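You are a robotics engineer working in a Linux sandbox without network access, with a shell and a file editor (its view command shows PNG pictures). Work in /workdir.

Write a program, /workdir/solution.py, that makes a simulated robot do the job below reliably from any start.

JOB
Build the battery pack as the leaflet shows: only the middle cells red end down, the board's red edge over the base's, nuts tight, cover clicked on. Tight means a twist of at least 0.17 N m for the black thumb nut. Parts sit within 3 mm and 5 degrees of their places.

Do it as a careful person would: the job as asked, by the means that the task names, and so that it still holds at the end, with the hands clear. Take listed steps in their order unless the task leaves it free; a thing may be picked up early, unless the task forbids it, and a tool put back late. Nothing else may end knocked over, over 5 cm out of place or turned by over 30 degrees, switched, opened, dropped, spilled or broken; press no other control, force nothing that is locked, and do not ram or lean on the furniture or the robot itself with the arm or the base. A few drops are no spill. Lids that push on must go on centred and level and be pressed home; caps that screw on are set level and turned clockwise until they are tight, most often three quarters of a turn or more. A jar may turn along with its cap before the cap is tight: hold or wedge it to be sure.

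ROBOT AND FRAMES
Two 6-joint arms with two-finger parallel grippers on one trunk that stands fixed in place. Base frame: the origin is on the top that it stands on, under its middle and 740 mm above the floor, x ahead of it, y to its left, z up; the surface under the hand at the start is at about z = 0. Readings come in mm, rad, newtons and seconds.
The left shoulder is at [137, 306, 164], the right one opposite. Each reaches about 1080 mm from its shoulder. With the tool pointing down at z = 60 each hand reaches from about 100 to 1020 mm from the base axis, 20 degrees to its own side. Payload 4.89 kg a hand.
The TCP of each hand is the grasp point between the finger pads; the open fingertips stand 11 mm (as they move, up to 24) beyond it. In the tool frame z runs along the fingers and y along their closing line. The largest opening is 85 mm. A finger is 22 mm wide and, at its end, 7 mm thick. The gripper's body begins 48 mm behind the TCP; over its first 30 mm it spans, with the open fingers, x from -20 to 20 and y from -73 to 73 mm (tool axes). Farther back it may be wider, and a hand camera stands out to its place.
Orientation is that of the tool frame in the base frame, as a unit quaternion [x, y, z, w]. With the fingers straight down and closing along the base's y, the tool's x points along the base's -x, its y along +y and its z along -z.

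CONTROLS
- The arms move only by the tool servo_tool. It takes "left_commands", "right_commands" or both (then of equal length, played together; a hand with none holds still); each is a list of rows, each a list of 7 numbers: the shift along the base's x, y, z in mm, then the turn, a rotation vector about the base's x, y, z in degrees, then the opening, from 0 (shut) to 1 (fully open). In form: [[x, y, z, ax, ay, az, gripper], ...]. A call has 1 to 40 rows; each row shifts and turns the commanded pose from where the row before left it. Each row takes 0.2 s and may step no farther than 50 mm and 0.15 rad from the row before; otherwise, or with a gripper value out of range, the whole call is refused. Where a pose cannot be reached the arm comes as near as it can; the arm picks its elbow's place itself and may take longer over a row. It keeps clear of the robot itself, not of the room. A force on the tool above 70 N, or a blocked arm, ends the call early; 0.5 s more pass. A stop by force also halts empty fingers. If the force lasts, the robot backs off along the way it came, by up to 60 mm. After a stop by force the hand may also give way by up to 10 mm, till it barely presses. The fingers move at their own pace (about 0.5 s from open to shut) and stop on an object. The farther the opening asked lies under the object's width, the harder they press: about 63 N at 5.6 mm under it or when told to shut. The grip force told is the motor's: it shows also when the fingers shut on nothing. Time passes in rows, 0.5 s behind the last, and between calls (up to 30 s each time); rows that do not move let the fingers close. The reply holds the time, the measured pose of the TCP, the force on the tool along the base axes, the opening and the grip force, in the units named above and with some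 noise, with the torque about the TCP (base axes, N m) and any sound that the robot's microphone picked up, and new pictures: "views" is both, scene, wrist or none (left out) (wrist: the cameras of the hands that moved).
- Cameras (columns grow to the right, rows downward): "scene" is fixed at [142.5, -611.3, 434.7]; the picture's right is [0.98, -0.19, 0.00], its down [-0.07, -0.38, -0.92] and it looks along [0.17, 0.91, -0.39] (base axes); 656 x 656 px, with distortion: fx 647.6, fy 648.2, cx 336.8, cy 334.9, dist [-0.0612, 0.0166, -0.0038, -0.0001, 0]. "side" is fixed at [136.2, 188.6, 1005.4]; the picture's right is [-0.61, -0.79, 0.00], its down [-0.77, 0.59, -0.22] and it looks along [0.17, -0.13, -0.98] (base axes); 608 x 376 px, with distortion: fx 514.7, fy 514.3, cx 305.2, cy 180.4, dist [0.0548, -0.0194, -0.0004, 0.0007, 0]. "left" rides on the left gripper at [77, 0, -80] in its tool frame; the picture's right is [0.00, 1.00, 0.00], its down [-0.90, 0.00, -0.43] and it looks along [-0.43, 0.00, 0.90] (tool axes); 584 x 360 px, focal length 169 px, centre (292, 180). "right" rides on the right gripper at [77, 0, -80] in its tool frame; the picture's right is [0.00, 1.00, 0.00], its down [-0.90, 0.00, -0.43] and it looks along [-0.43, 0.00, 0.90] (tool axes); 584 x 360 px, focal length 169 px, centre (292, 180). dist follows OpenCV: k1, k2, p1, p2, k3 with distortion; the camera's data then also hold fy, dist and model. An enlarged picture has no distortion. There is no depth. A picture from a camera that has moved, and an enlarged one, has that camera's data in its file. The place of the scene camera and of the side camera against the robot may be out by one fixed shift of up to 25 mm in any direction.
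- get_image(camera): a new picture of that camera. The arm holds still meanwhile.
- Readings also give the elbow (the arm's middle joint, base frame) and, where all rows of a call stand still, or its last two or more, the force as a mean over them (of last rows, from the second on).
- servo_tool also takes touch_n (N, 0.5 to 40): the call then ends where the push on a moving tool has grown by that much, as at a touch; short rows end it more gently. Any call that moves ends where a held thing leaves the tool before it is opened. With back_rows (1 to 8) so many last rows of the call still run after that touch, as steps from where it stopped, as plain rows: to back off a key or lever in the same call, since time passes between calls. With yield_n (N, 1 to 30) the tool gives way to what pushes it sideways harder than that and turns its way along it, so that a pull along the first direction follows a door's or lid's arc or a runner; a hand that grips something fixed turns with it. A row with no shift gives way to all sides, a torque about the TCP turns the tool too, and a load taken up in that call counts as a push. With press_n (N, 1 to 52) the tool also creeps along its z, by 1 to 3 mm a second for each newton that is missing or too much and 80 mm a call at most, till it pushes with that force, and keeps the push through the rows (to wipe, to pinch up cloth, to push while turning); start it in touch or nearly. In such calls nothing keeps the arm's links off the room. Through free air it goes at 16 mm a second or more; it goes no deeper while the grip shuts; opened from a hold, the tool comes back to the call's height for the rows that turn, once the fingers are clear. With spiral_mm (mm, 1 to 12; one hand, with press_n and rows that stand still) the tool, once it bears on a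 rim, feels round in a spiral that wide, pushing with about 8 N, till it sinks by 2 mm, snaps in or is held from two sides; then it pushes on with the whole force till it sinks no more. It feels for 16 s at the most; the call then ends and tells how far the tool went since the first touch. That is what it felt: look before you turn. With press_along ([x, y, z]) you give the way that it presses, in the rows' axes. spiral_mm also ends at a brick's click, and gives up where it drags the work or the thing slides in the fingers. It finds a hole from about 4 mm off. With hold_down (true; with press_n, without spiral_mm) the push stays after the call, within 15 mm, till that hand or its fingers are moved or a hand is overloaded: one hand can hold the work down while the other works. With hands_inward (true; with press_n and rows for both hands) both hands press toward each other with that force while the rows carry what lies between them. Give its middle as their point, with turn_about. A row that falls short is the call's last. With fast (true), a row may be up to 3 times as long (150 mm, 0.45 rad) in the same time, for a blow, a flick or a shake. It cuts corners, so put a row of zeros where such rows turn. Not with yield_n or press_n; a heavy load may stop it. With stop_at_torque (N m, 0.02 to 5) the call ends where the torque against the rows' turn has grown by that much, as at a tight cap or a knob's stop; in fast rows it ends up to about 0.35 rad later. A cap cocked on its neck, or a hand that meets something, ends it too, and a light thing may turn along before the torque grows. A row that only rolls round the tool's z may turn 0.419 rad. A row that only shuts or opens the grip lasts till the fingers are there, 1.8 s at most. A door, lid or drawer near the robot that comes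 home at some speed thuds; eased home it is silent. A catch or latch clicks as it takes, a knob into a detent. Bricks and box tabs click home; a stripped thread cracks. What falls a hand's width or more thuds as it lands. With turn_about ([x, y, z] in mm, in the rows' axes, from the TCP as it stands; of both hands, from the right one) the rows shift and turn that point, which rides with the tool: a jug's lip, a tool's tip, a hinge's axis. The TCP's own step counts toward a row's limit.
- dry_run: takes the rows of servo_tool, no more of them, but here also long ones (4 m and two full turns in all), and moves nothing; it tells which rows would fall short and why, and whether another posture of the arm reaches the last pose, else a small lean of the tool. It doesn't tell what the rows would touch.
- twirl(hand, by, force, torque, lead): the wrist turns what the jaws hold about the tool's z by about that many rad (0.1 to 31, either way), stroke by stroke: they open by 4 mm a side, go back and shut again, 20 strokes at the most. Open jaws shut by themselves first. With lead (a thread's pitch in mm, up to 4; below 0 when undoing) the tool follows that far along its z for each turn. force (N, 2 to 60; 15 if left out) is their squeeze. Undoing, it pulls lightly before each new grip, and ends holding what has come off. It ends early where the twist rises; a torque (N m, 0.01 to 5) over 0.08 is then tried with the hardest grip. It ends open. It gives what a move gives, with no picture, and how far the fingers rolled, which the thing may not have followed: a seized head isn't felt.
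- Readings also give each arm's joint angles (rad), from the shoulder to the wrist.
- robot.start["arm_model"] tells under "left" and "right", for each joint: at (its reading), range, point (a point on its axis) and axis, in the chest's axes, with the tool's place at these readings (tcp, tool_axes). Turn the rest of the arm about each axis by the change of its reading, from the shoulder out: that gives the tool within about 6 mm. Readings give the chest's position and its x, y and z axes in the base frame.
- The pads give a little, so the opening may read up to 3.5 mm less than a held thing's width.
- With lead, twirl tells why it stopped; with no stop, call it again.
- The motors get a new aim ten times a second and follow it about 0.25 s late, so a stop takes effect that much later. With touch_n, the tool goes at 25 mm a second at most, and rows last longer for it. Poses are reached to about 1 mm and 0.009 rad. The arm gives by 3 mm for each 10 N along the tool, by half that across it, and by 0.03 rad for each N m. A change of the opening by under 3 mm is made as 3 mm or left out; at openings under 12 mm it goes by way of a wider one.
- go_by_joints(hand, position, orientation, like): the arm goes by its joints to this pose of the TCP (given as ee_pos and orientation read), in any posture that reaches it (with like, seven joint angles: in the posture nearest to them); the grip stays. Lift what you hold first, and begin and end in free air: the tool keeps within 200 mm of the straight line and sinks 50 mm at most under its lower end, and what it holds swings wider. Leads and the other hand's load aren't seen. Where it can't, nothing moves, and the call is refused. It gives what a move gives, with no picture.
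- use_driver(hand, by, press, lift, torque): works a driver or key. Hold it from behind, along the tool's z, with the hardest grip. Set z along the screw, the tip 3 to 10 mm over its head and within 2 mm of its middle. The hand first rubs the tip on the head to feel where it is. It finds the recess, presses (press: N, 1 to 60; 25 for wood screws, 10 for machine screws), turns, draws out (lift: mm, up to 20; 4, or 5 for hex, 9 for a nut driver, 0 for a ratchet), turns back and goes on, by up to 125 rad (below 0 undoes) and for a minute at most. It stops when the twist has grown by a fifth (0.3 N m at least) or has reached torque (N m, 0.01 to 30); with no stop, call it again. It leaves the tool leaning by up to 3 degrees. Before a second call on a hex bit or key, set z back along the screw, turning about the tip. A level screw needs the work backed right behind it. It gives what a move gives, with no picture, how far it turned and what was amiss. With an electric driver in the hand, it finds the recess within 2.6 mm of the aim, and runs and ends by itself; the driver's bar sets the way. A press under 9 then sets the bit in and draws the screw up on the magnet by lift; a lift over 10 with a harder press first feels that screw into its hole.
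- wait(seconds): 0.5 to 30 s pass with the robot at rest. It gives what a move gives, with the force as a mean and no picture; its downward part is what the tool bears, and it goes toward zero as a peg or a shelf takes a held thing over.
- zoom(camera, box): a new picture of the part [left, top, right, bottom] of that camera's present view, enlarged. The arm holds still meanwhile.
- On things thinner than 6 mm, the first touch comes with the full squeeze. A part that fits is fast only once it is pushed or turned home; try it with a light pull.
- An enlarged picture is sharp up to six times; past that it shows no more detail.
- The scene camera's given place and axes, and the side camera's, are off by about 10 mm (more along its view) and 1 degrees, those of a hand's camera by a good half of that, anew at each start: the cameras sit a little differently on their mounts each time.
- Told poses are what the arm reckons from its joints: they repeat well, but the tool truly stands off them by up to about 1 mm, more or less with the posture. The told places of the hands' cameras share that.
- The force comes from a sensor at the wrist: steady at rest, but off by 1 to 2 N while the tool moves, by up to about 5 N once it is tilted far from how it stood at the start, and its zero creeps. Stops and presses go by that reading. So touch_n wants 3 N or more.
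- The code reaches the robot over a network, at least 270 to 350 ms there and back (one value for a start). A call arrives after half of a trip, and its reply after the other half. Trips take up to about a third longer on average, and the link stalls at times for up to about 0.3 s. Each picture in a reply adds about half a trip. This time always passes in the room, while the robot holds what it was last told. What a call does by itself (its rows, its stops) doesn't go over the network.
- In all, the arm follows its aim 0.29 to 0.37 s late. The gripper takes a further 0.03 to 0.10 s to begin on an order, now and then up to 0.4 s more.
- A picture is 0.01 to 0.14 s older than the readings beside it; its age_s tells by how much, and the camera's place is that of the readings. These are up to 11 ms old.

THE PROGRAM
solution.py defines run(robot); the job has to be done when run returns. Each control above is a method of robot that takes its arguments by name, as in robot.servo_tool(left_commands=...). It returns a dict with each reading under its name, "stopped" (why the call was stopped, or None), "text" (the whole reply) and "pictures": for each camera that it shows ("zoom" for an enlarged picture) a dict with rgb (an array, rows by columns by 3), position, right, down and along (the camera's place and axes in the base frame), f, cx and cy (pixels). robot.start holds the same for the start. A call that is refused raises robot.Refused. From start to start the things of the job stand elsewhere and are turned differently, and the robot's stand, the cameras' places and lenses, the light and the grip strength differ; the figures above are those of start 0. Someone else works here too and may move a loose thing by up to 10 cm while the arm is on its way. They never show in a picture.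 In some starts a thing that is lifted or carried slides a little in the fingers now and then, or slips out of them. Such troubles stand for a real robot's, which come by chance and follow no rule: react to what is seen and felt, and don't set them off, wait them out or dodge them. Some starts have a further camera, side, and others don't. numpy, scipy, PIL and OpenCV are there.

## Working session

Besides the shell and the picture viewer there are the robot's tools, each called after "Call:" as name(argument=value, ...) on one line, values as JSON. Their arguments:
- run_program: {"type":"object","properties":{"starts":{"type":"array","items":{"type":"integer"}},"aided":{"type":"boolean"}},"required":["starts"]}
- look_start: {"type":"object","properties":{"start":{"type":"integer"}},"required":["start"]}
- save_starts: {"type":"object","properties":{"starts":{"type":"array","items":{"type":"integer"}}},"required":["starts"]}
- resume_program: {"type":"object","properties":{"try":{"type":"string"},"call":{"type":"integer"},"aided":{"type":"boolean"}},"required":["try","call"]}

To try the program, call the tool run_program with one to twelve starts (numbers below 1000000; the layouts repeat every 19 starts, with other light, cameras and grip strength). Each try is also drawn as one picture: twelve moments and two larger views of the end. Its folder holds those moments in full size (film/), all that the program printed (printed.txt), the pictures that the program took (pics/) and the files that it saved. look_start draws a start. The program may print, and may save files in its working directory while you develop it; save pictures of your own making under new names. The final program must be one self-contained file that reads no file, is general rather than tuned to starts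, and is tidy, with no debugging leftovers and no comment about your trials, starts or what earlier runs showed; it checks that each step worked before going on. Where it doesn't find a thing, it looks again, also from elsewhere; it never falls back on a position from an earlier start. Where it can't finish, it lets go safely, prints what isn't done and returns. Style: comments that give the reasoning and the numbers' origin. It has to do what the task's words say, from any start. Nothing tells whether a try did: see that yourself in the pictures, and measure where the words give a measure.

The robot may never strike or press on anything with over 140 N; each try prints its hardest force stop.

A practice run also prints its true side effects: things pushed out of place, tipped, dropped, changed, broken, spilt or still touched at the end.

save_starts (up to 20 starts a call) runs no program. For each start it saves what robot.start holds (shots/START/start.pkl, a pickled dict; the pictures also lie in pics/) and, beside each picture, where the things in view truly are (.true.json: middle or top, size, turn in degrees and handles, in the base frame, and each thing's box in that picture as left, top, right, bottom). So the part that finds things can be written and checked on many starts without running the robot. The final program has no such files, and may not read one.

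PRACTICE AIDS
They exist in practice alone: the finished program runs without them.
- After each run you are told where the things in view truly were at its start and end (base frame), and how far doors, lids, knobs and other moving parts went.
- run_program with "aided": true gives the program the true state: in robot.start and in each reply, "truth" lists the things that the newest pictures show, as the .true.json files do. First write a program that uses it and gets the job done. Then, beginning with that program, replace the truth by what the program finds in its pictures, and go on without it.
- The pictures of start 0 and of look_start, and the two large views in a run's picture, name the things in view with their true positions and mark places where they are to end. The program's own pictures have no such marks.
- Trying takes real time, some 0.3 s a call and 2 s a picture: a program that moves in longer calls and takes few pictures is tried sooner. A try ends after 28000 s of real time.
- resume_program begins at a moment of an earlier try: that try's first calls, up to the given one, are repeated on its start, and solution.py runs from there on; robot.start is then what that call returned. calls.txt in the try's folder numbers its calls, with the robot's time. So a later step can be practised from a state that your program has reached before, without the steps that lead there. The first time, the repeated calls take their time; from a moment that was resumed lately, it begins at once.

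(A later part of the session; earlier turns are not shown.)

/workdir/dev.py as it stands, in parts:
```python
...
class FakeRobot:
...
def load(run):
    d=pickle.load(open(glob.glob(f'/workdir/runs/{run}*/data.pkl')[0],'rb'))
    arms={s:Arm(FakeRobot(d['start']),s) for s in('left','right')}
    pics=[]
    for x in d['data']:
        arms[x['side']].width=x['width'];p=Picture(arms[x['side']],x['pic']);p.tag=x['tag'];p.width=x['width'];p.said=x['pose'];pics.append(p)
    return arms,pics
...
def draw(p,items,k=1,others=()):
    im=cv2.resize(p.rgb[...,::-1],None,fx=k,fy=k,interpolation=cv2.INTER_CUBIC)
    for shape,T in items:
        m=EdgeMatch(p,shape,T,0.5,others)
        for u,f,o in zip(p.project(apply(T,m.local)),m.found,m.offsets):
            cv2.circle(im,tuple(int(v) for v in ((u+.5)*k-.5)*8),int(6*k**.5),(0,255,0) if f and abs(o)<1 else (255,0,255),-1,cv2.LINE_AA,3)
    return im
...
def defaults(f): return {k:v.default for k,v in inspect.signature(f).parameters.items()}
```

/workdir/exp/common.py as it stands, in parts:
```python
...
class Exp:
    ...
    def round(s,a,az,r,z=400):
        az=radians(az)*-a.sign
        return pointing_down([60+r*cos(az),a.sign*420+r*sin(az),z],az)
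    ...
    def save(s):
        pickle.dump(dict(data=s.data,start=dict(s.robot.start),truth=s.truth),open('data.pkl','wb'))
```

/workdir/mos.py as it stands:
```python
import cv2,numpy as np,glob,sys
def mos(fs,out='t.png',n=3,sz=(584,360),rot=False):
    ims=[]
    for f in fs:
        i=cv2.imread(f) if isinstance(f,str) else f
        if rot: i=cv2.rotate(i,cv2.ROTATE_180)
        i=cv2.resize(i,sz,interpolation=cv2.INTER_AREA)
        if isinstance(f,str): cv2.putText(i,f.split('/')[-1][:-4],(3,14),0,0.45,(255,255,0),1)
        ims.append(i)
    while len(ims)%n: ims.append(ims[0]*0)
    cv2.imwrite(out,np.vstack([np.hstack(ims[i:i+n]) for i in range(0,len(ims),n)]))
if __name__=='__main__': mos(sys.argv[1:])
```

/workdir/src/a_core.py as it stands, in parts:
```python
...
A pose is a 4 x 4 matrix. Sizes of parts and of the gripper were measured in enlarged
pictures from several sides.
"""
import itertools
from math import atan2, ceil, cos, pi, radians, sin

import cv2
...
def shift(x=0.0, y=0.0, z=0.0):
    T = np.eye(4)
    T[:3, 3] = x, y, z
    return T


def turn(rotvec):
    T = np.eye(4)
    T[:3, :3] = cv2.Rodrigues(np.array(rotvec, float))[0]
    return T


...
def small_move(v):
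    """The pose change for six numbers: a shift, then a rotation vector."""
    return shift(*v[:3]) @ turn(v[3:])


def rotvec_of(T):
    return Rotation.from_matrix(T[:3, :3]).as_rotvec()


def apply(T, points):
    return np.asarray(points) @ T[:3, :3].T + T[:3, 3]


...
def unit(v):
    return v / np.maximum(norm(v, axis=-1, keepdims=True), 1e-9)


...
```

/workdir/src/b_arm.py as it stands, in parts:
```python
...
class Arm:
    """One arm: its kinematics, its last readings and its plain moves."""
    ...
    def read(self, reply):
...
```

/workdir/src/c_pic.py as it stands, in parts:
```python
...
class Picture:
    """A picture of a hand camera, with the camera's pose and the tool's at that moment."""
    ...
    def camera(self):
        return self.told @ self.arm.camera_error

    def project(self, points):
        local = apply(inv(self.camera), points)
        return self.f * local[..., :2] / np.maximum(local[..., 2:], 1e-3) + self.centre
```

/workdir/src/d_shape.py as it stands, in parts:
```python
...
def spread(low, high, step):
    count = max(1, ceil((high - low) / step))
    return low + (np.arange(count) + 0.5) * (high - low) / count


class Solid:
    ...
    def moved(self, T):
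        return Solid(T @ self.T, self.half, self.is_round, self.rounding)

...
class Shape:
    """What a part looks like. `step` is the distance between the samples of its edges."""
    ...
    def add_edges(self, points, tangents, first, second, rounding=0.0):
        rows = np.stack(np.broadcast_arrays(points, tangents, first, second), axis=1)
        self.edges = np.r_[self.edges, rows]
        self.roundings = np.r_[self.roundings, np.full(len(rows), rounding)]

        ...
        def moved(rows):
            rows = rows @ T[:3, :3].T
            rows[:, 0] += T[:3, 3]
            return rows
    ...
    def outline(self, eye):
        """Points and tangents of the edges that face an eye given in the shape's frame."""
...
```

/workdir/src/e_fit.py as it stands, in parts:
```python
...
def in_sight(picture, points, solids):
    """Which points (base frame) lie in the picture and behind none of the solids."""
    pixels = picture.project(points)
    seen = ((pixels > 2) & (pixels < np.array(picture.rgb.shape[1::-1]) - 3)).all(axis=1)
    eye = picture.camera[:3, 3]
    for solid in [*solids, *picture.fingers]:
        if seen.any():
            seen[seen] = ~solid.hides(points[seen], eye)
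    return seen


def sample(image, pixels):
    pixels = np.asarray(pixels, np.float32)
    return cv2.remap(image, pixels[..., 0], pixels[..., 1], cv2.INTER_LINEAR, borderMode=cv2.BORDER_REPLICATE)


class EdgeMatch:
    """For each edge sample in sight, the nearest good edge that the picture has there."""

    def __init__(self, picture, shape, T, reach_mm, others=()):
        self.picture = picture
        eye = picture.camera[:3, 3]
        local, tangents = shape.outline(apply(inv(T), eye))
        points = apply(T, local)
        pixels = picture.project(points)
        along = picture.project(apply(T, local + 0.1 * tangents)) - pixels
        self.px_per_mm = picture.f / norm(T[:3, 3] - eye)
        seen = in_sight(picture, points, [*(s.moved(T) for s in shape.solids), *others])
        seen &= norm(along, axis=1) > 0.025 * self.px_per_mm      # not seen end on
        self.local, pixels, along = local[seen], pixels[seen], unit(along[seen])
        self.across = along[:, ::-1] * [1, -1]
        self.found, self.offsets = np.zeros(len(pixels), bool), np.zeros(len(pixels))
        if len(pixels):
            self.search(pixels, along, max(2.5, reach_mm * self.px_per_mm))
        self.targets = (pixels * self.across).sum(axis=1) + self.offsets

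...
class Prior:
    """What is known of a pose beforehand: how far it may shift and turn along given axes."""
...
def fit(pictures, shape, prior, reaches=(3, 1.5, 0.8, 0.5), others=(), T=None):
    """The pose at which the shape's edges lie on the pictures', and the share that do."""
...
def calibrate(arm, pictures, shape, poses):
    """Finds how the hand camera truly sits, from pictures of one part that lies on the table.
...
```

View /workdir/t.png

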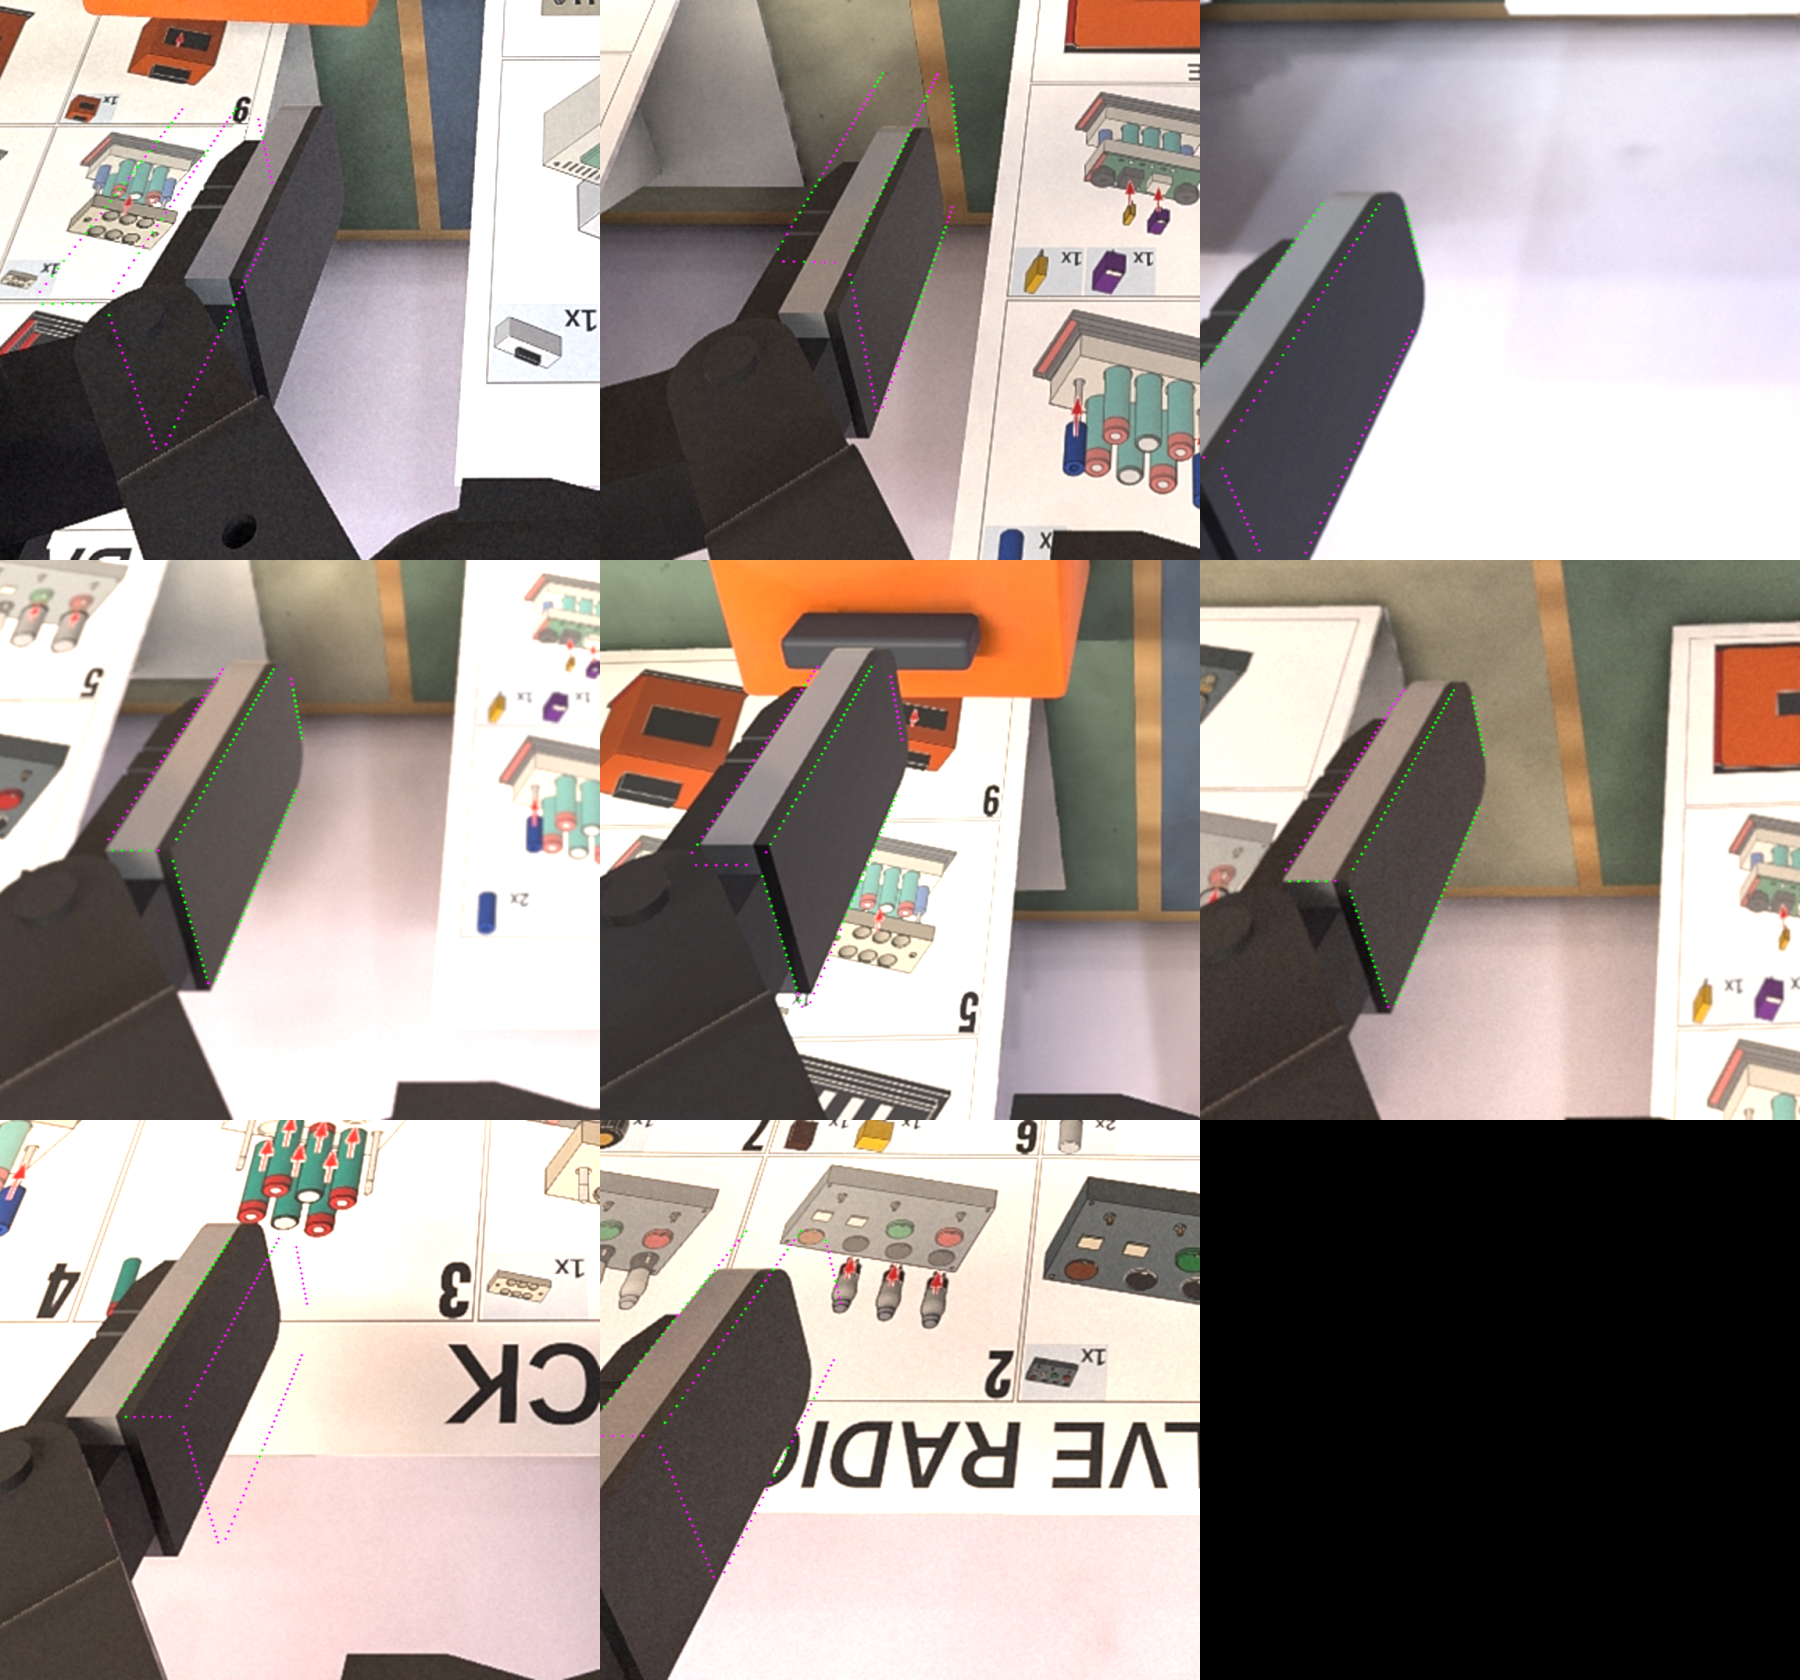

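```bash
cd /workdir && python - <<'E'
s=open('src/c_pic.py').read()
s=s.replace('''    def project(self, points):''','''    @cached_property
    def lines(self):
        """Where the picture has edges: their strength (0 to 1) times the cosine and sine of
        twice their direction. Clutter of all directions then averages to nothing."""
        level = np.log(self.smooth + 25)
        gx, gy = (cv2.Sobel(level, -1, *order, scale=1 / 8) for order in ((1, 0), (0, 1)))
        xx, xy, yy = (gx * gx).sum(axis=2), (gx * gy).sum(axis=2), (gy * gy).sum(axis=2)
        return cv2.GaussianBlur(np.dstack([xx - yy, 2 * xy]) / (xx + yy + 0.05 ** 2)[..., None], (0, 0), 0.8)

    def project(self, points):''')
open('src/c_pic.py','w').write(s)
s=open('src/a_core.py').read()
s=s.replace('import itertools\n','import itertools\nfrom functools import cached_property\n')
open('src/a_core.py','w').write(s)
s=open('src/e_fit.py').read()
s=s.replace('''class EdgeMatch:''','''def edges_in_sight(picture, shape, T, others=()):
    """The shape's edge samples that the picture shows: in its own frame, and their directions."""
    eye = picture.camera[:3, 3]
    local, tangents = shape.outline(apply(inv(T), eye))
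    points = apply(T, local)
    along = picture.project(apply(T, local + 0.1 * tangents)) - picture.project(points)
    seen = in_sight(picture, points, [*(s.moved(T) for s in shape.solids), *others])
    seen &= norm(along, axis=1) > 0.025 * picture.f / norm(points - eye, axis=1)      # not seen end on
    return local[seen], unit(along[seen])


def edge_support(picture, shape, T, offsets, others=()):
    """How well the picture's edges follow the shape's, for each of many shifts of T."""
    local, along = edges_in_sight(picture, shape, T, others)
    if len(local) < 8:
        return np.zeros(len(offsets))
    few = slice(None, None, ceil(len(local) / 80))
    ux, uy = along[few].T
    found = sample(picture.lines, picture.project(apply(T, local[few]) + offsets[:, None]))
    return (found * np.c_[uy ** 2 - ux ** 2, -2 * ux * uy]).sum(axis=2).mean(axis=1)


def lattice(*axes):
    return np.array(np.meshgrid(*axes, indexing="ij"), float).reshape(len(axes), -1).T


class EdgeMatch:''')
a=s.index("        eye = picture.camera[:3, 3]\n        local, tangents = shape.outline(apply(inv(T), eye))\n        points = apply(T, local)\n        pixels")
b=s.index("        self.across = along[:, ::-1]")
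s=s[:a]+'''        self.local, along = edges_in_sight(picture, shape, T, others)
        pixels = picture.project(apply(T, self.local))
        self.px_per_mm = picture.f / norm(T[:3, 3] - picture.camera[:3, 3])
'''+s[b:]
open('src/e_fit.py','w').write(s)
E
cp t2.py fing.py; cat > t2.py <<'E'
from dev import *
from fing import base
def pads(w=85,inner=0,sil=1.3,th=6.6,tip=11,back=-26.5,half=11,c=5):
    s=Shape(1.)
    def line(a,b):
        a,b=np.array(a,float),np.array(b,float);n=unit(np.array([77,0,-80])-a)
        s.add_edges(a+spread(0,1,1/norm(b-a))[:,None]*(b-a),unit(b-a),n,n)
    for g in(-1,1):
        y0,y1,y2=g*(w/2+inner),g*(w/2+sil),g*(w/2+th)
        for x,y in((half,y1),(half,y2),(-half,y0)): line((x,y,back+1),(x,y,tip-c))
        line((half-c,y0,tip),(c-half,y0,tip))
        line((half,y0+g*1.5,back),(half,y2-g*.7,back));line((half-1,y0,back),(1-half,y0,back))
    return s
if __name__=='__main__':
  B=base();out={};ims=[]
  for n,(x,y,yaw) in {0:(252,118,-84),1:(219,76,6),5:(173,218,46),7:(141,26,-141)}.items():
    arms,pics=load(f'009_start{n}');T0=shift(x,y,0)@turn(Z*radians(yaw))
    for a in arms.values():
        F=[p for p in pics if p.tag=='finger' and p.arm is a and p.width>80]
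        a.width=85;S=Picture(a,a.robot.start['pictures'][a.side])
        for p in F+[S]: p.fingers=[]
        tool=S.tool;g=np.arange(-20,20.1,1.4);O=lattice(g,g,g)
        sc=edge_support(S,pads(),tool,O)
        i=np.argsort(-sc)[:6]
        R=[fit(F,pads(),Prior(F[0].tool,[6,6,6],[.6,.6,.6]),(1.5,1,.5,.3),T=shift(*O[j])@F[0].tool) for j in i]
        T,s=max(R,key=lambda r:r[1]);tool=F[0].tool
        ims.append(cv2.convertScaleAbs(draw(F[0],[(pads(),T)],2)[:,400:],alpha=1.5))
        a.camera_error=inv(F[0].told)@tool@inv(T)@F[0].told;e1=a.camera_error
        print(n,a.side,sc[i],'%.2f'%s,(a.told_mount@a.camera_error)[:3,3],np.degrees(rotvec_of(a.camera_error)))
        P=[p for p in pics if p.tag=='base' and p.arm is a]
        Ts=[max((fit([p],B,Prior(shift(dx,dy,0)@T0,[20,20,10],[1,1,5]),(3,2,1,.5)) for dx in(-2,2) for dy in(-2,2)),key=lambda r:r[1])[0] for p in P]
        print('     multi',len(P),'%.2f'%calibrate(a,P,B,Ts),(a.told_mount@a.camera_error)[:3,3],np.degrees(rotvec_of(a.camera_error)))
        D=a.told_mount@e1@inv(a.told_mount@a.camera_error);print('          diff',D[:3,3],np.degrees(rotvec_of(D)))
        out[n,a.side]=a.camera_error,e1
  pickle.dump(out,open('cal009.pkl','wb'))
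  mos(ims,n=3,sz=(600,560))
E
time python t2.py
```

```text
0 left [0.66 0.66 0.62 0.62 0.62 0.61] 0.97 [ 79.86  -6.42 -92.67] [0.17 0.18 0.15]
     multi 9 0.91 [ 80.12  -6.59 -92.36] [0.26 0.27 0.1 ]
          diff [-0.41 -0.04 -0.42] [ 0.06 -0.09  0.08]
0 right [0.77 0.76 0.71 0.71 0.69 0.68] 0.97 [ 83.8   -5.27 -89.25] [-0.58 -0.42 -0.13]
     multi 9 0.88 [ 83.72  -5.16 -88.5 ] [-0.44 -0.39 -0.17]
          diff [-0.14 -0.18 -0.95] [ 0.01 -0.14  0.05]
1 left [0.8  0.76 0.74 0.7  0.67 0.64] 1.00 [ 74.32   2.21 -65.95] [0.05 0.31 0.1 ]
     multi 9 0.83 [ 74.19   2.05 -65.7 ] [0.22 0.24 0.16]
          diff [-0.07  0.32 -0.47] [-0.04 -0.17 -0.09]
1 right [0.76 0.74 0.71 0.7  0.7  0.67] 0.97 [ 74.66  -2.47 -86.07] [ 0.17  0.27 -0.13]
     multi 9 0.80 [ 74.27  -3.54 -85.95] [ 0.44  0.62 -0.27]
          diff [-0.02  0.31 -0.45] [ 0.26 -0.26  0.28]
5 left [0.69 0.67 0.66 0.64 0.6  0.6 ] 0.99 [ 70.5   -4.98 -82.1 ] [ 0.02  0.03 -0.19]
     multi 7 0.80 [ 70.09  -4.09 -82.96] [ 0.24  0.01 -0.15]
          diff [ 0.09 -0.86  0.58] [ 0.   -0.22 -0.04]
5 right [0.8  0.77 0.72 0.68 0.68 0.67] 1.00 [ 79.18   0.25 -84.12] [-0.81  0.31  0.18]
     multi 9 0.80 [ 79.04   0.39 -84.24] [-0.62  0.44  0.15]
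          diff [-0.15 -0.39 -0.15] [ 0.1  -0.2   0.08]
7 left [0.72 0.71 0.69 0.68 0.65 0.64] 0.95 [ 74.67   1.47 -83.78] [-0.6  -0.14  0.32]
     multi 9 0.89 [ 74.09   1.72 -84.07] [-0.11 -0.25  0.27]
          diff [-0.14 -0.08 -0.34] [-0.12 -0.49  0.  ]
7 right [0.72 0.72 0.68 0.62 0.59 0.58] 0.92 [ 69.96   2.13 -67.41] [-0.3   0.81 -0.3 ]
     multi 9 0.87 [ 69.85   1.83 -66.52] [-0.09  0.77 -0.31]
          diff [-0.13  0.35 -1.14] [-0.04 -0.21 -0.01]
real	0m8.780s
user	0m10.446s
sys	0m0.331s
```

View /workdir/t.png

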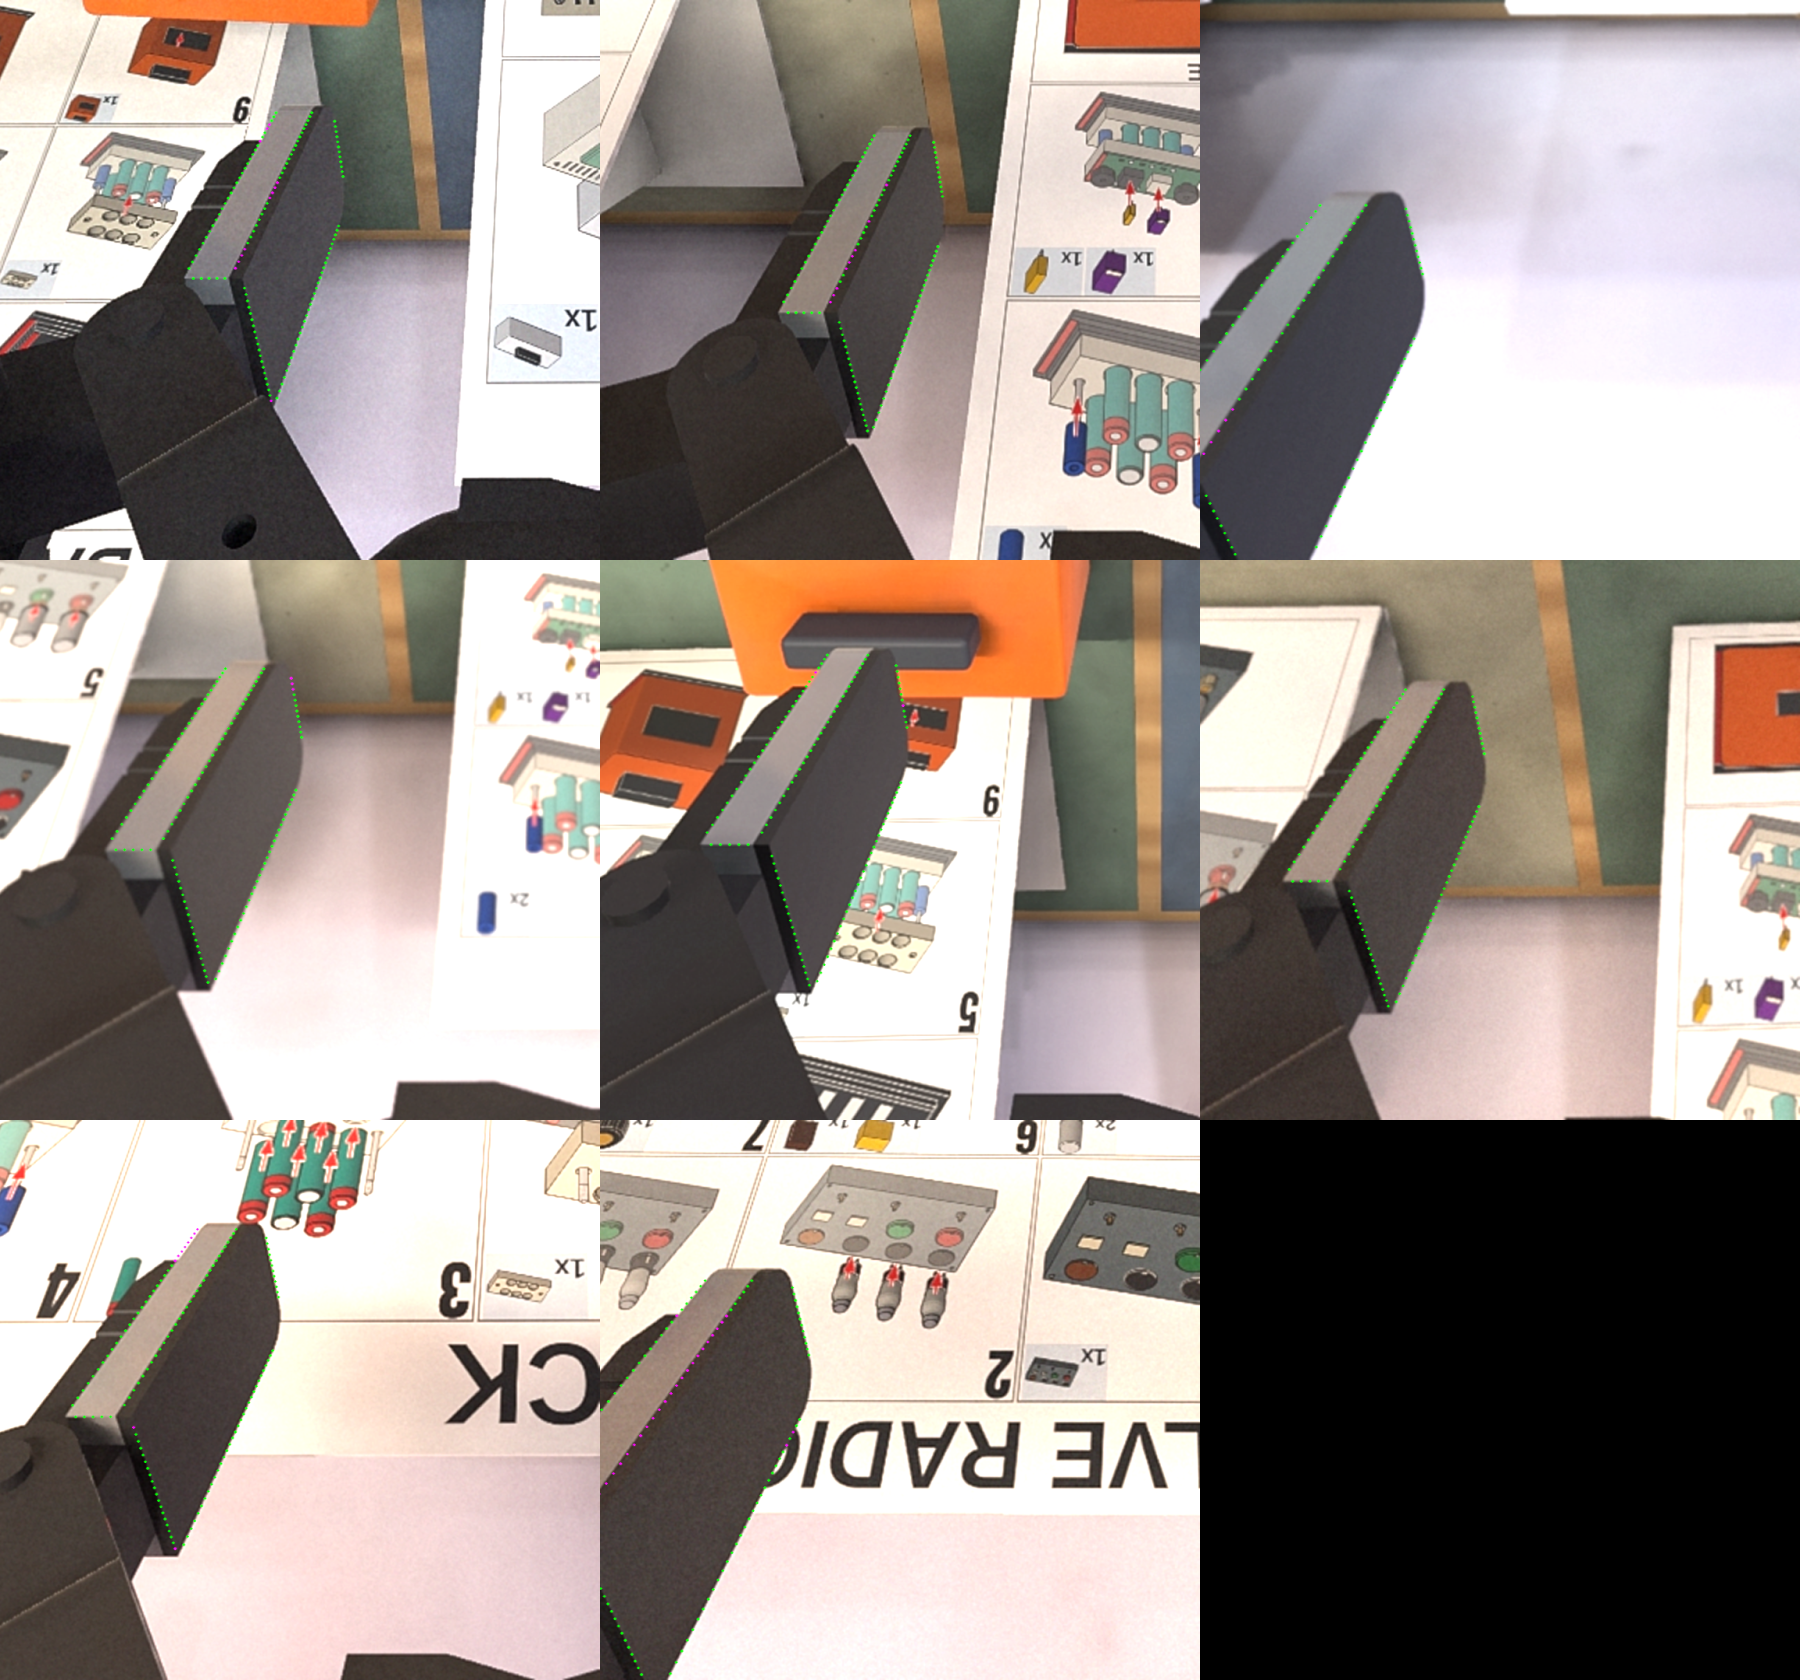

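```bash
cd /workdir && cp t2.py fing2.py; cat > t2.py <<'E'
from dev import *
from fing2 import pads
cal=pickle.load(open('cal009.pkl','rb'));G=[]
for n in(0,1,5,7):
    arms,pics=load(f'009_start{n}')
    for a in arms.values():
        a.camera_error=cal[n,a.side][0]
        F=[p for p in pics if p.tag=='finger' and p.arm is a and p.width>80]
        for p in F: p.fingers=[]
        G.append(F)
par=defaults(pads)
Ts=[fit(F,pads(**par),Prior(F[0].tool,[6,6,6],[.6,.6,.6]),(1,.5,.3))[0] for F in G]
keys=['inner','sil','th','back','half']
for it in range(4):
    Ms=[[EdgeMatch(p,pads(**par),T,.3) for p in F] for F,T in zip(G,Ts)]
    # numeric: parameters move the local points
    def loc(l,v):
        l=l.copy();ay=abs(l[:,1])-42.5;g=np.sign(l[:,1]);endline=(abs(l[:,2]-par['back'])<1e-6)
        for k,d in zip(keys[:3],v[:3]): l[:,1]+=g*d*(abs(ay-par[k])<1e-6)
        l[:,2]+=v[3]*endline; l[:,0]+=np.sign(l[:,0])*v[4]*(abs(abs(l[:,0])-par['half'])<1e-6)
        return l
    def res(v):
        r=[]
        for i,(M,T) in enumerate(zip(Ms,Ts)):
            t=T@small_move(v[5+6*i:11+6*i])
            for m in M: r.extend((((m.picture.project(apply(t,loc(m.local,v)))*m.across).sum(1)-m.targets))[m.found])
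            D=inv(M[0].picture.tool)@t; r.extend(np.r_[D[:2,3]/.3,np.degrees(rotvec_of(D))/.15]*1.5); r.append((D[2,3]-.4)/.4*1.5)
        return np.array(r)
    o=least_squares(res,np.zeros(5+48),loss='soft_l1',f_scale=.4);v=o.x
    for k,d in zip(keys,v): par[k]+=d
    Ts=[T@small_move(v[5+6*i:11+6*i]) for i,T in enumerate(Ts)]
    print({k:round(float(x),2) for k,x in par.items()},np.median(abs(o.fun)))
E_=[]
for F,T in zip(G,Ts):
    T,s=fit(F,pads(**par),Prior(F[0].tool,[6,6,6],[.6,.6,.6]),(.5,.3,.3),T=T);D=inv(F[0].tool)@T;E_.append([*D[:3,3],*np.degrees(rotvec_of(D)),s])
print(np.array(E_),'\n',np.mean(E_,0),np.std(E_,0))
import time
for n in range(19):
    st=pickle.load(open(f'shots/{n}/start.pkl','rb'))
    for side in('left','right'):
        a=Arm(FakeRobot(st),side);S=Picture(a,st['pictures'][side]);S.fingers=[]
        g=np.arange(-21,21.1,1.4);O=lattice(g,g,g);t=time.time()
        sc=edge_support(S,pads(**par),S.tool,O);i=sc.argmax();far=norm((O-O[i])[:,[1]],axis=1)>3
        print(n,side,O[i],'%.2f %.2f'%(sc[i],sc[far].max()),'%.2f'%fit([S],pads(**par),Prior(S.tool,[6,6,6],[.6,.6,.6]),(1,.5),T=shift(*O[i])@S.tool)[1],end=' | ' if side=='left' else '\n')
E
time python t2.py
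```

```text
{'w': 85.0, 'inner': 0.03, 'sil': 1.56, 'th': 6.68, 'tip': 11.0, 'back': -26.39, 'half': 10.92, 'c': 5.0} 0.1107526578364002
{'w': 85.0, 'inner': 0.03, 'sil': 1.57, 'th': 6.69, 'tip': 11.0, 'back': -26.38, 'half': 10.92, 'c': 5.0} 0.11029498850139419
{'w': 85.0, 'inner': 0.03, 'sil': 1.57, 'th': 6.69, 'tip': 11.0, 'back': -26.38, 'half': 10.92, 'c': 5.0} 0.10757035450006924
{'w': 85.0, 'inner': 0.03, 'sil': 1.57, 'th': 6.69, 'tip': 11.0, 'back': -26.38, 'half': 10.92, 'c': 5.0} 0.10859727755007498
[[ 0.29  0.04  0.37 -0.01 -0.09 -0.05  0.99]
 [ 0.03  0.19  0.9   0.01 -0.   -0.03  1.  ]
 [-0.09 -0.32  0.38  0.04 -0.09  0.09  1.  ]
 [-0.17 -0.3   0.4  -0.18  0.05 -0.23  0.98]
 [-0.32  0.85 -0.64 -0.06 -0.11  0.01  0.99]
 [-0.08  0.4   0.09 -0.09 -0.13 -0.05  1.  ]
 [-0.11  0.07  0.28  0.07  0.11 -0.03  0.98]
 [-0.    0.07  0.15 -0.32 -0.29  0.75  0.83]] 
 [-0.06  0.12  0.24 -0.07 -0.07  0.06  0.97] [0.17 0.35 0.4  0.12 0.12 0.28 0.06]
0 left [  2.8   5.6 -11.2] 0.72 0.47 0.94 | 0 right [ 5.6  5.6 -9.8] 0.81 0.50 0.97
1 left [-2.8 -2.8 15.4] 0.80 0.43 0.98 | 1 right [-2.8  1.4 -5.6] 0.77 0.43 0.94
2 left [ 8.4  4.2 -7. ] 0.75 0.43 0.95 | 2 right [-1.4 -2.8 -0. ] 0.70 0.42 0.92
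3 left [-2.8 -2.8  4.2] 0.77 0.47 0.95 | 3 right [ 4.2 -1.4 -8.4] 0.81 0.48 0.96
4 left [-1.4 -5.6 -1.4] 0.77 0.52 0.95 | 4 right [ 1.4  1.4 -0. ] 0.71 0.41 0.97
5 left [-7.   4.2 -0. ] 0.68 0.40 0.91 | 5 right [ 1.4 -1.4 -5.6] 0.72 0.47 0.97
6 left [-7.  -2.8 14. ] 0.80 0.38 0.98 | 6 right [ 8.4 -1.4 -7. ] 0.80 0.42 0.97
7 left [-2.8 -1.4 -2.8] 0.80 0.42 0.97 | 7 right [-8.4 -4.2 12.6] 0.83 0.36 0.97
8 left [-1.4 -4.2 -2.8] 0.73 0.43 0.96 | 8 right [ 5.6  1.4 -9.8] 0.77 0.40 0.97
9 left [ 2.8 -0.  -2.8] 0.71 0.43 0.98 | 9 right [-8.4  1.4  8.4] 0.70 0.39 0.80
10 left [ 7.  -1.4 -4.2] 0.82 0.43 0.98 | 10 right [-0.   8.4  2.8] 0.73 0.43 0.89
11 left [ 4.2 -4.2 -2.8] 0.78 0.40 0.98 | 11 right [ 7.  -2.8 -9.8] 0.73 0.42 0.97
12 left [-0.  -2.8  9.8] 0.82 0.42 0.97 | 12 right [ 1.4 -2.8 -8.4] 0.70 0.43 0.98
13 left [1.4 8.4 7. ] 0.72 0.42 0.96 | 13 right [-7.  -4.2  2.8] 0.74 0.39 0.98
14 left [-2.8 -0.  11.2] 0.72 0.46 0.97 | 14 right [-1.4  4.2 -8.4] 0.70 0.43 0.97
15 left [-2.8 -0.  -0. ] 0.74 0.49 0.77 | 15 right [ 7.  -4.2 -8.4] 0.72 0.47 0.80
16 left [ 7.   4.2 -7. ] 0.72 0.47 0.97 | 16 right [-0.   1.4 14. ] 0.69 0.45 0.93
17 left [ 2.8 -4.2 -7. ] 0.73 0.44 0.97 | 17 right [ 4.2 -1.4 -0. ] 0.80 0.48 0.95
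18 left [ 1.4 -4.2 -0. ] 0.68 0.43 0.92 | 18 right [-4.2  2.8  4.2] 0.76 0.42 0.98
real	0m9.629s
user	0m11.644s
sys	0m0.709s
```

```bash
cd /workdir
cat > t2.py <<'E'
from dev import *
import time
cal=pickle.load(open('cal009.pkl','rb'))
n=int(sys.argv[1]);arms,pics=load(f'009_start{n}')
for a in arms.values(): a.camera_error=cal[n,a.side][1]
P=[p for p in pics if p.tag=='survey']
mos([p.rgb[...,::-1].copy() for p in P],'t2.png',n=4,sz=(480,296))
s=2.;xs=np.arange(-40,640,s);ys=np.arange(-480,600,s)
G=lattice(xs,ys,[0]).reshape(len(xs),len(ys),3)
t=time.time()
L=[np.log(cv2.GaussianBlur(p.rgb.astype(np.float32),(0,0),1.)+25) for p in P]
zs=np.r_[np.arange(0,60,3.),np.arange(60,250,5.)];S=[]
for z in zs:
    tot=np.zeros((len(xs),len(ys),6),np.float32);cnt=np.zeros(G.shape[:2],np.float32)
    for p,l in zip(P,L):
        c=inv(p.camera);K=np.array([[p.f,0,p.centre[0]],[0,p.f,p.centre[1]],[0,0,1]])
        H=K@c[:3]@np.array([[0,s,xs[0]],[s,0,ys[0]],[0,0,z],[0,0,1]])
        w=cv2.warpPerspective(l,H,(len(ys),len(xs)),flags=cv2.INTER_LINEAR|cv2.WARP_INVERSE_MAP,borderValue=(np.nan,)*3)
        g=np.dstack([cv2.Sobel(w,-1,1,0,scale=1/8),cv2.Sobel(w,-1,0,1,scale=1/8)])
        m=np.sqrt(np.einsum('ijk,ijk->ij',g,g)+.03**2);ok=np.isfinite(m)
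        tot+=np.nan_to_num(g/m[...,None]);cnt+=ok
    S.append(np.sqrt(np.einsum('ijk,ijk->ij',tot,tot))/(cnt+1))
S=np.array(S);print(time.time()-t)
np.save(f'/tmp/S{n}.npy',S)
best=zs[S.argmax(0)];im=cv2.applyColorMap(np.uint8(np.clip(np.sqrt(best/200)*255,0,255)),cv2.COLORMAP_TURBO)*(S.max(0)>.55)[...,None]
cv2.imwrite('t.png',cv2.resize(im[::-1,::-1],None,fx=3,fy=3,interpolation=0))
E
time python t2.py 7
```

```text
9.050020456314087
real	0m9.907s
user	0m10.983s
sys	0m0.563s
```

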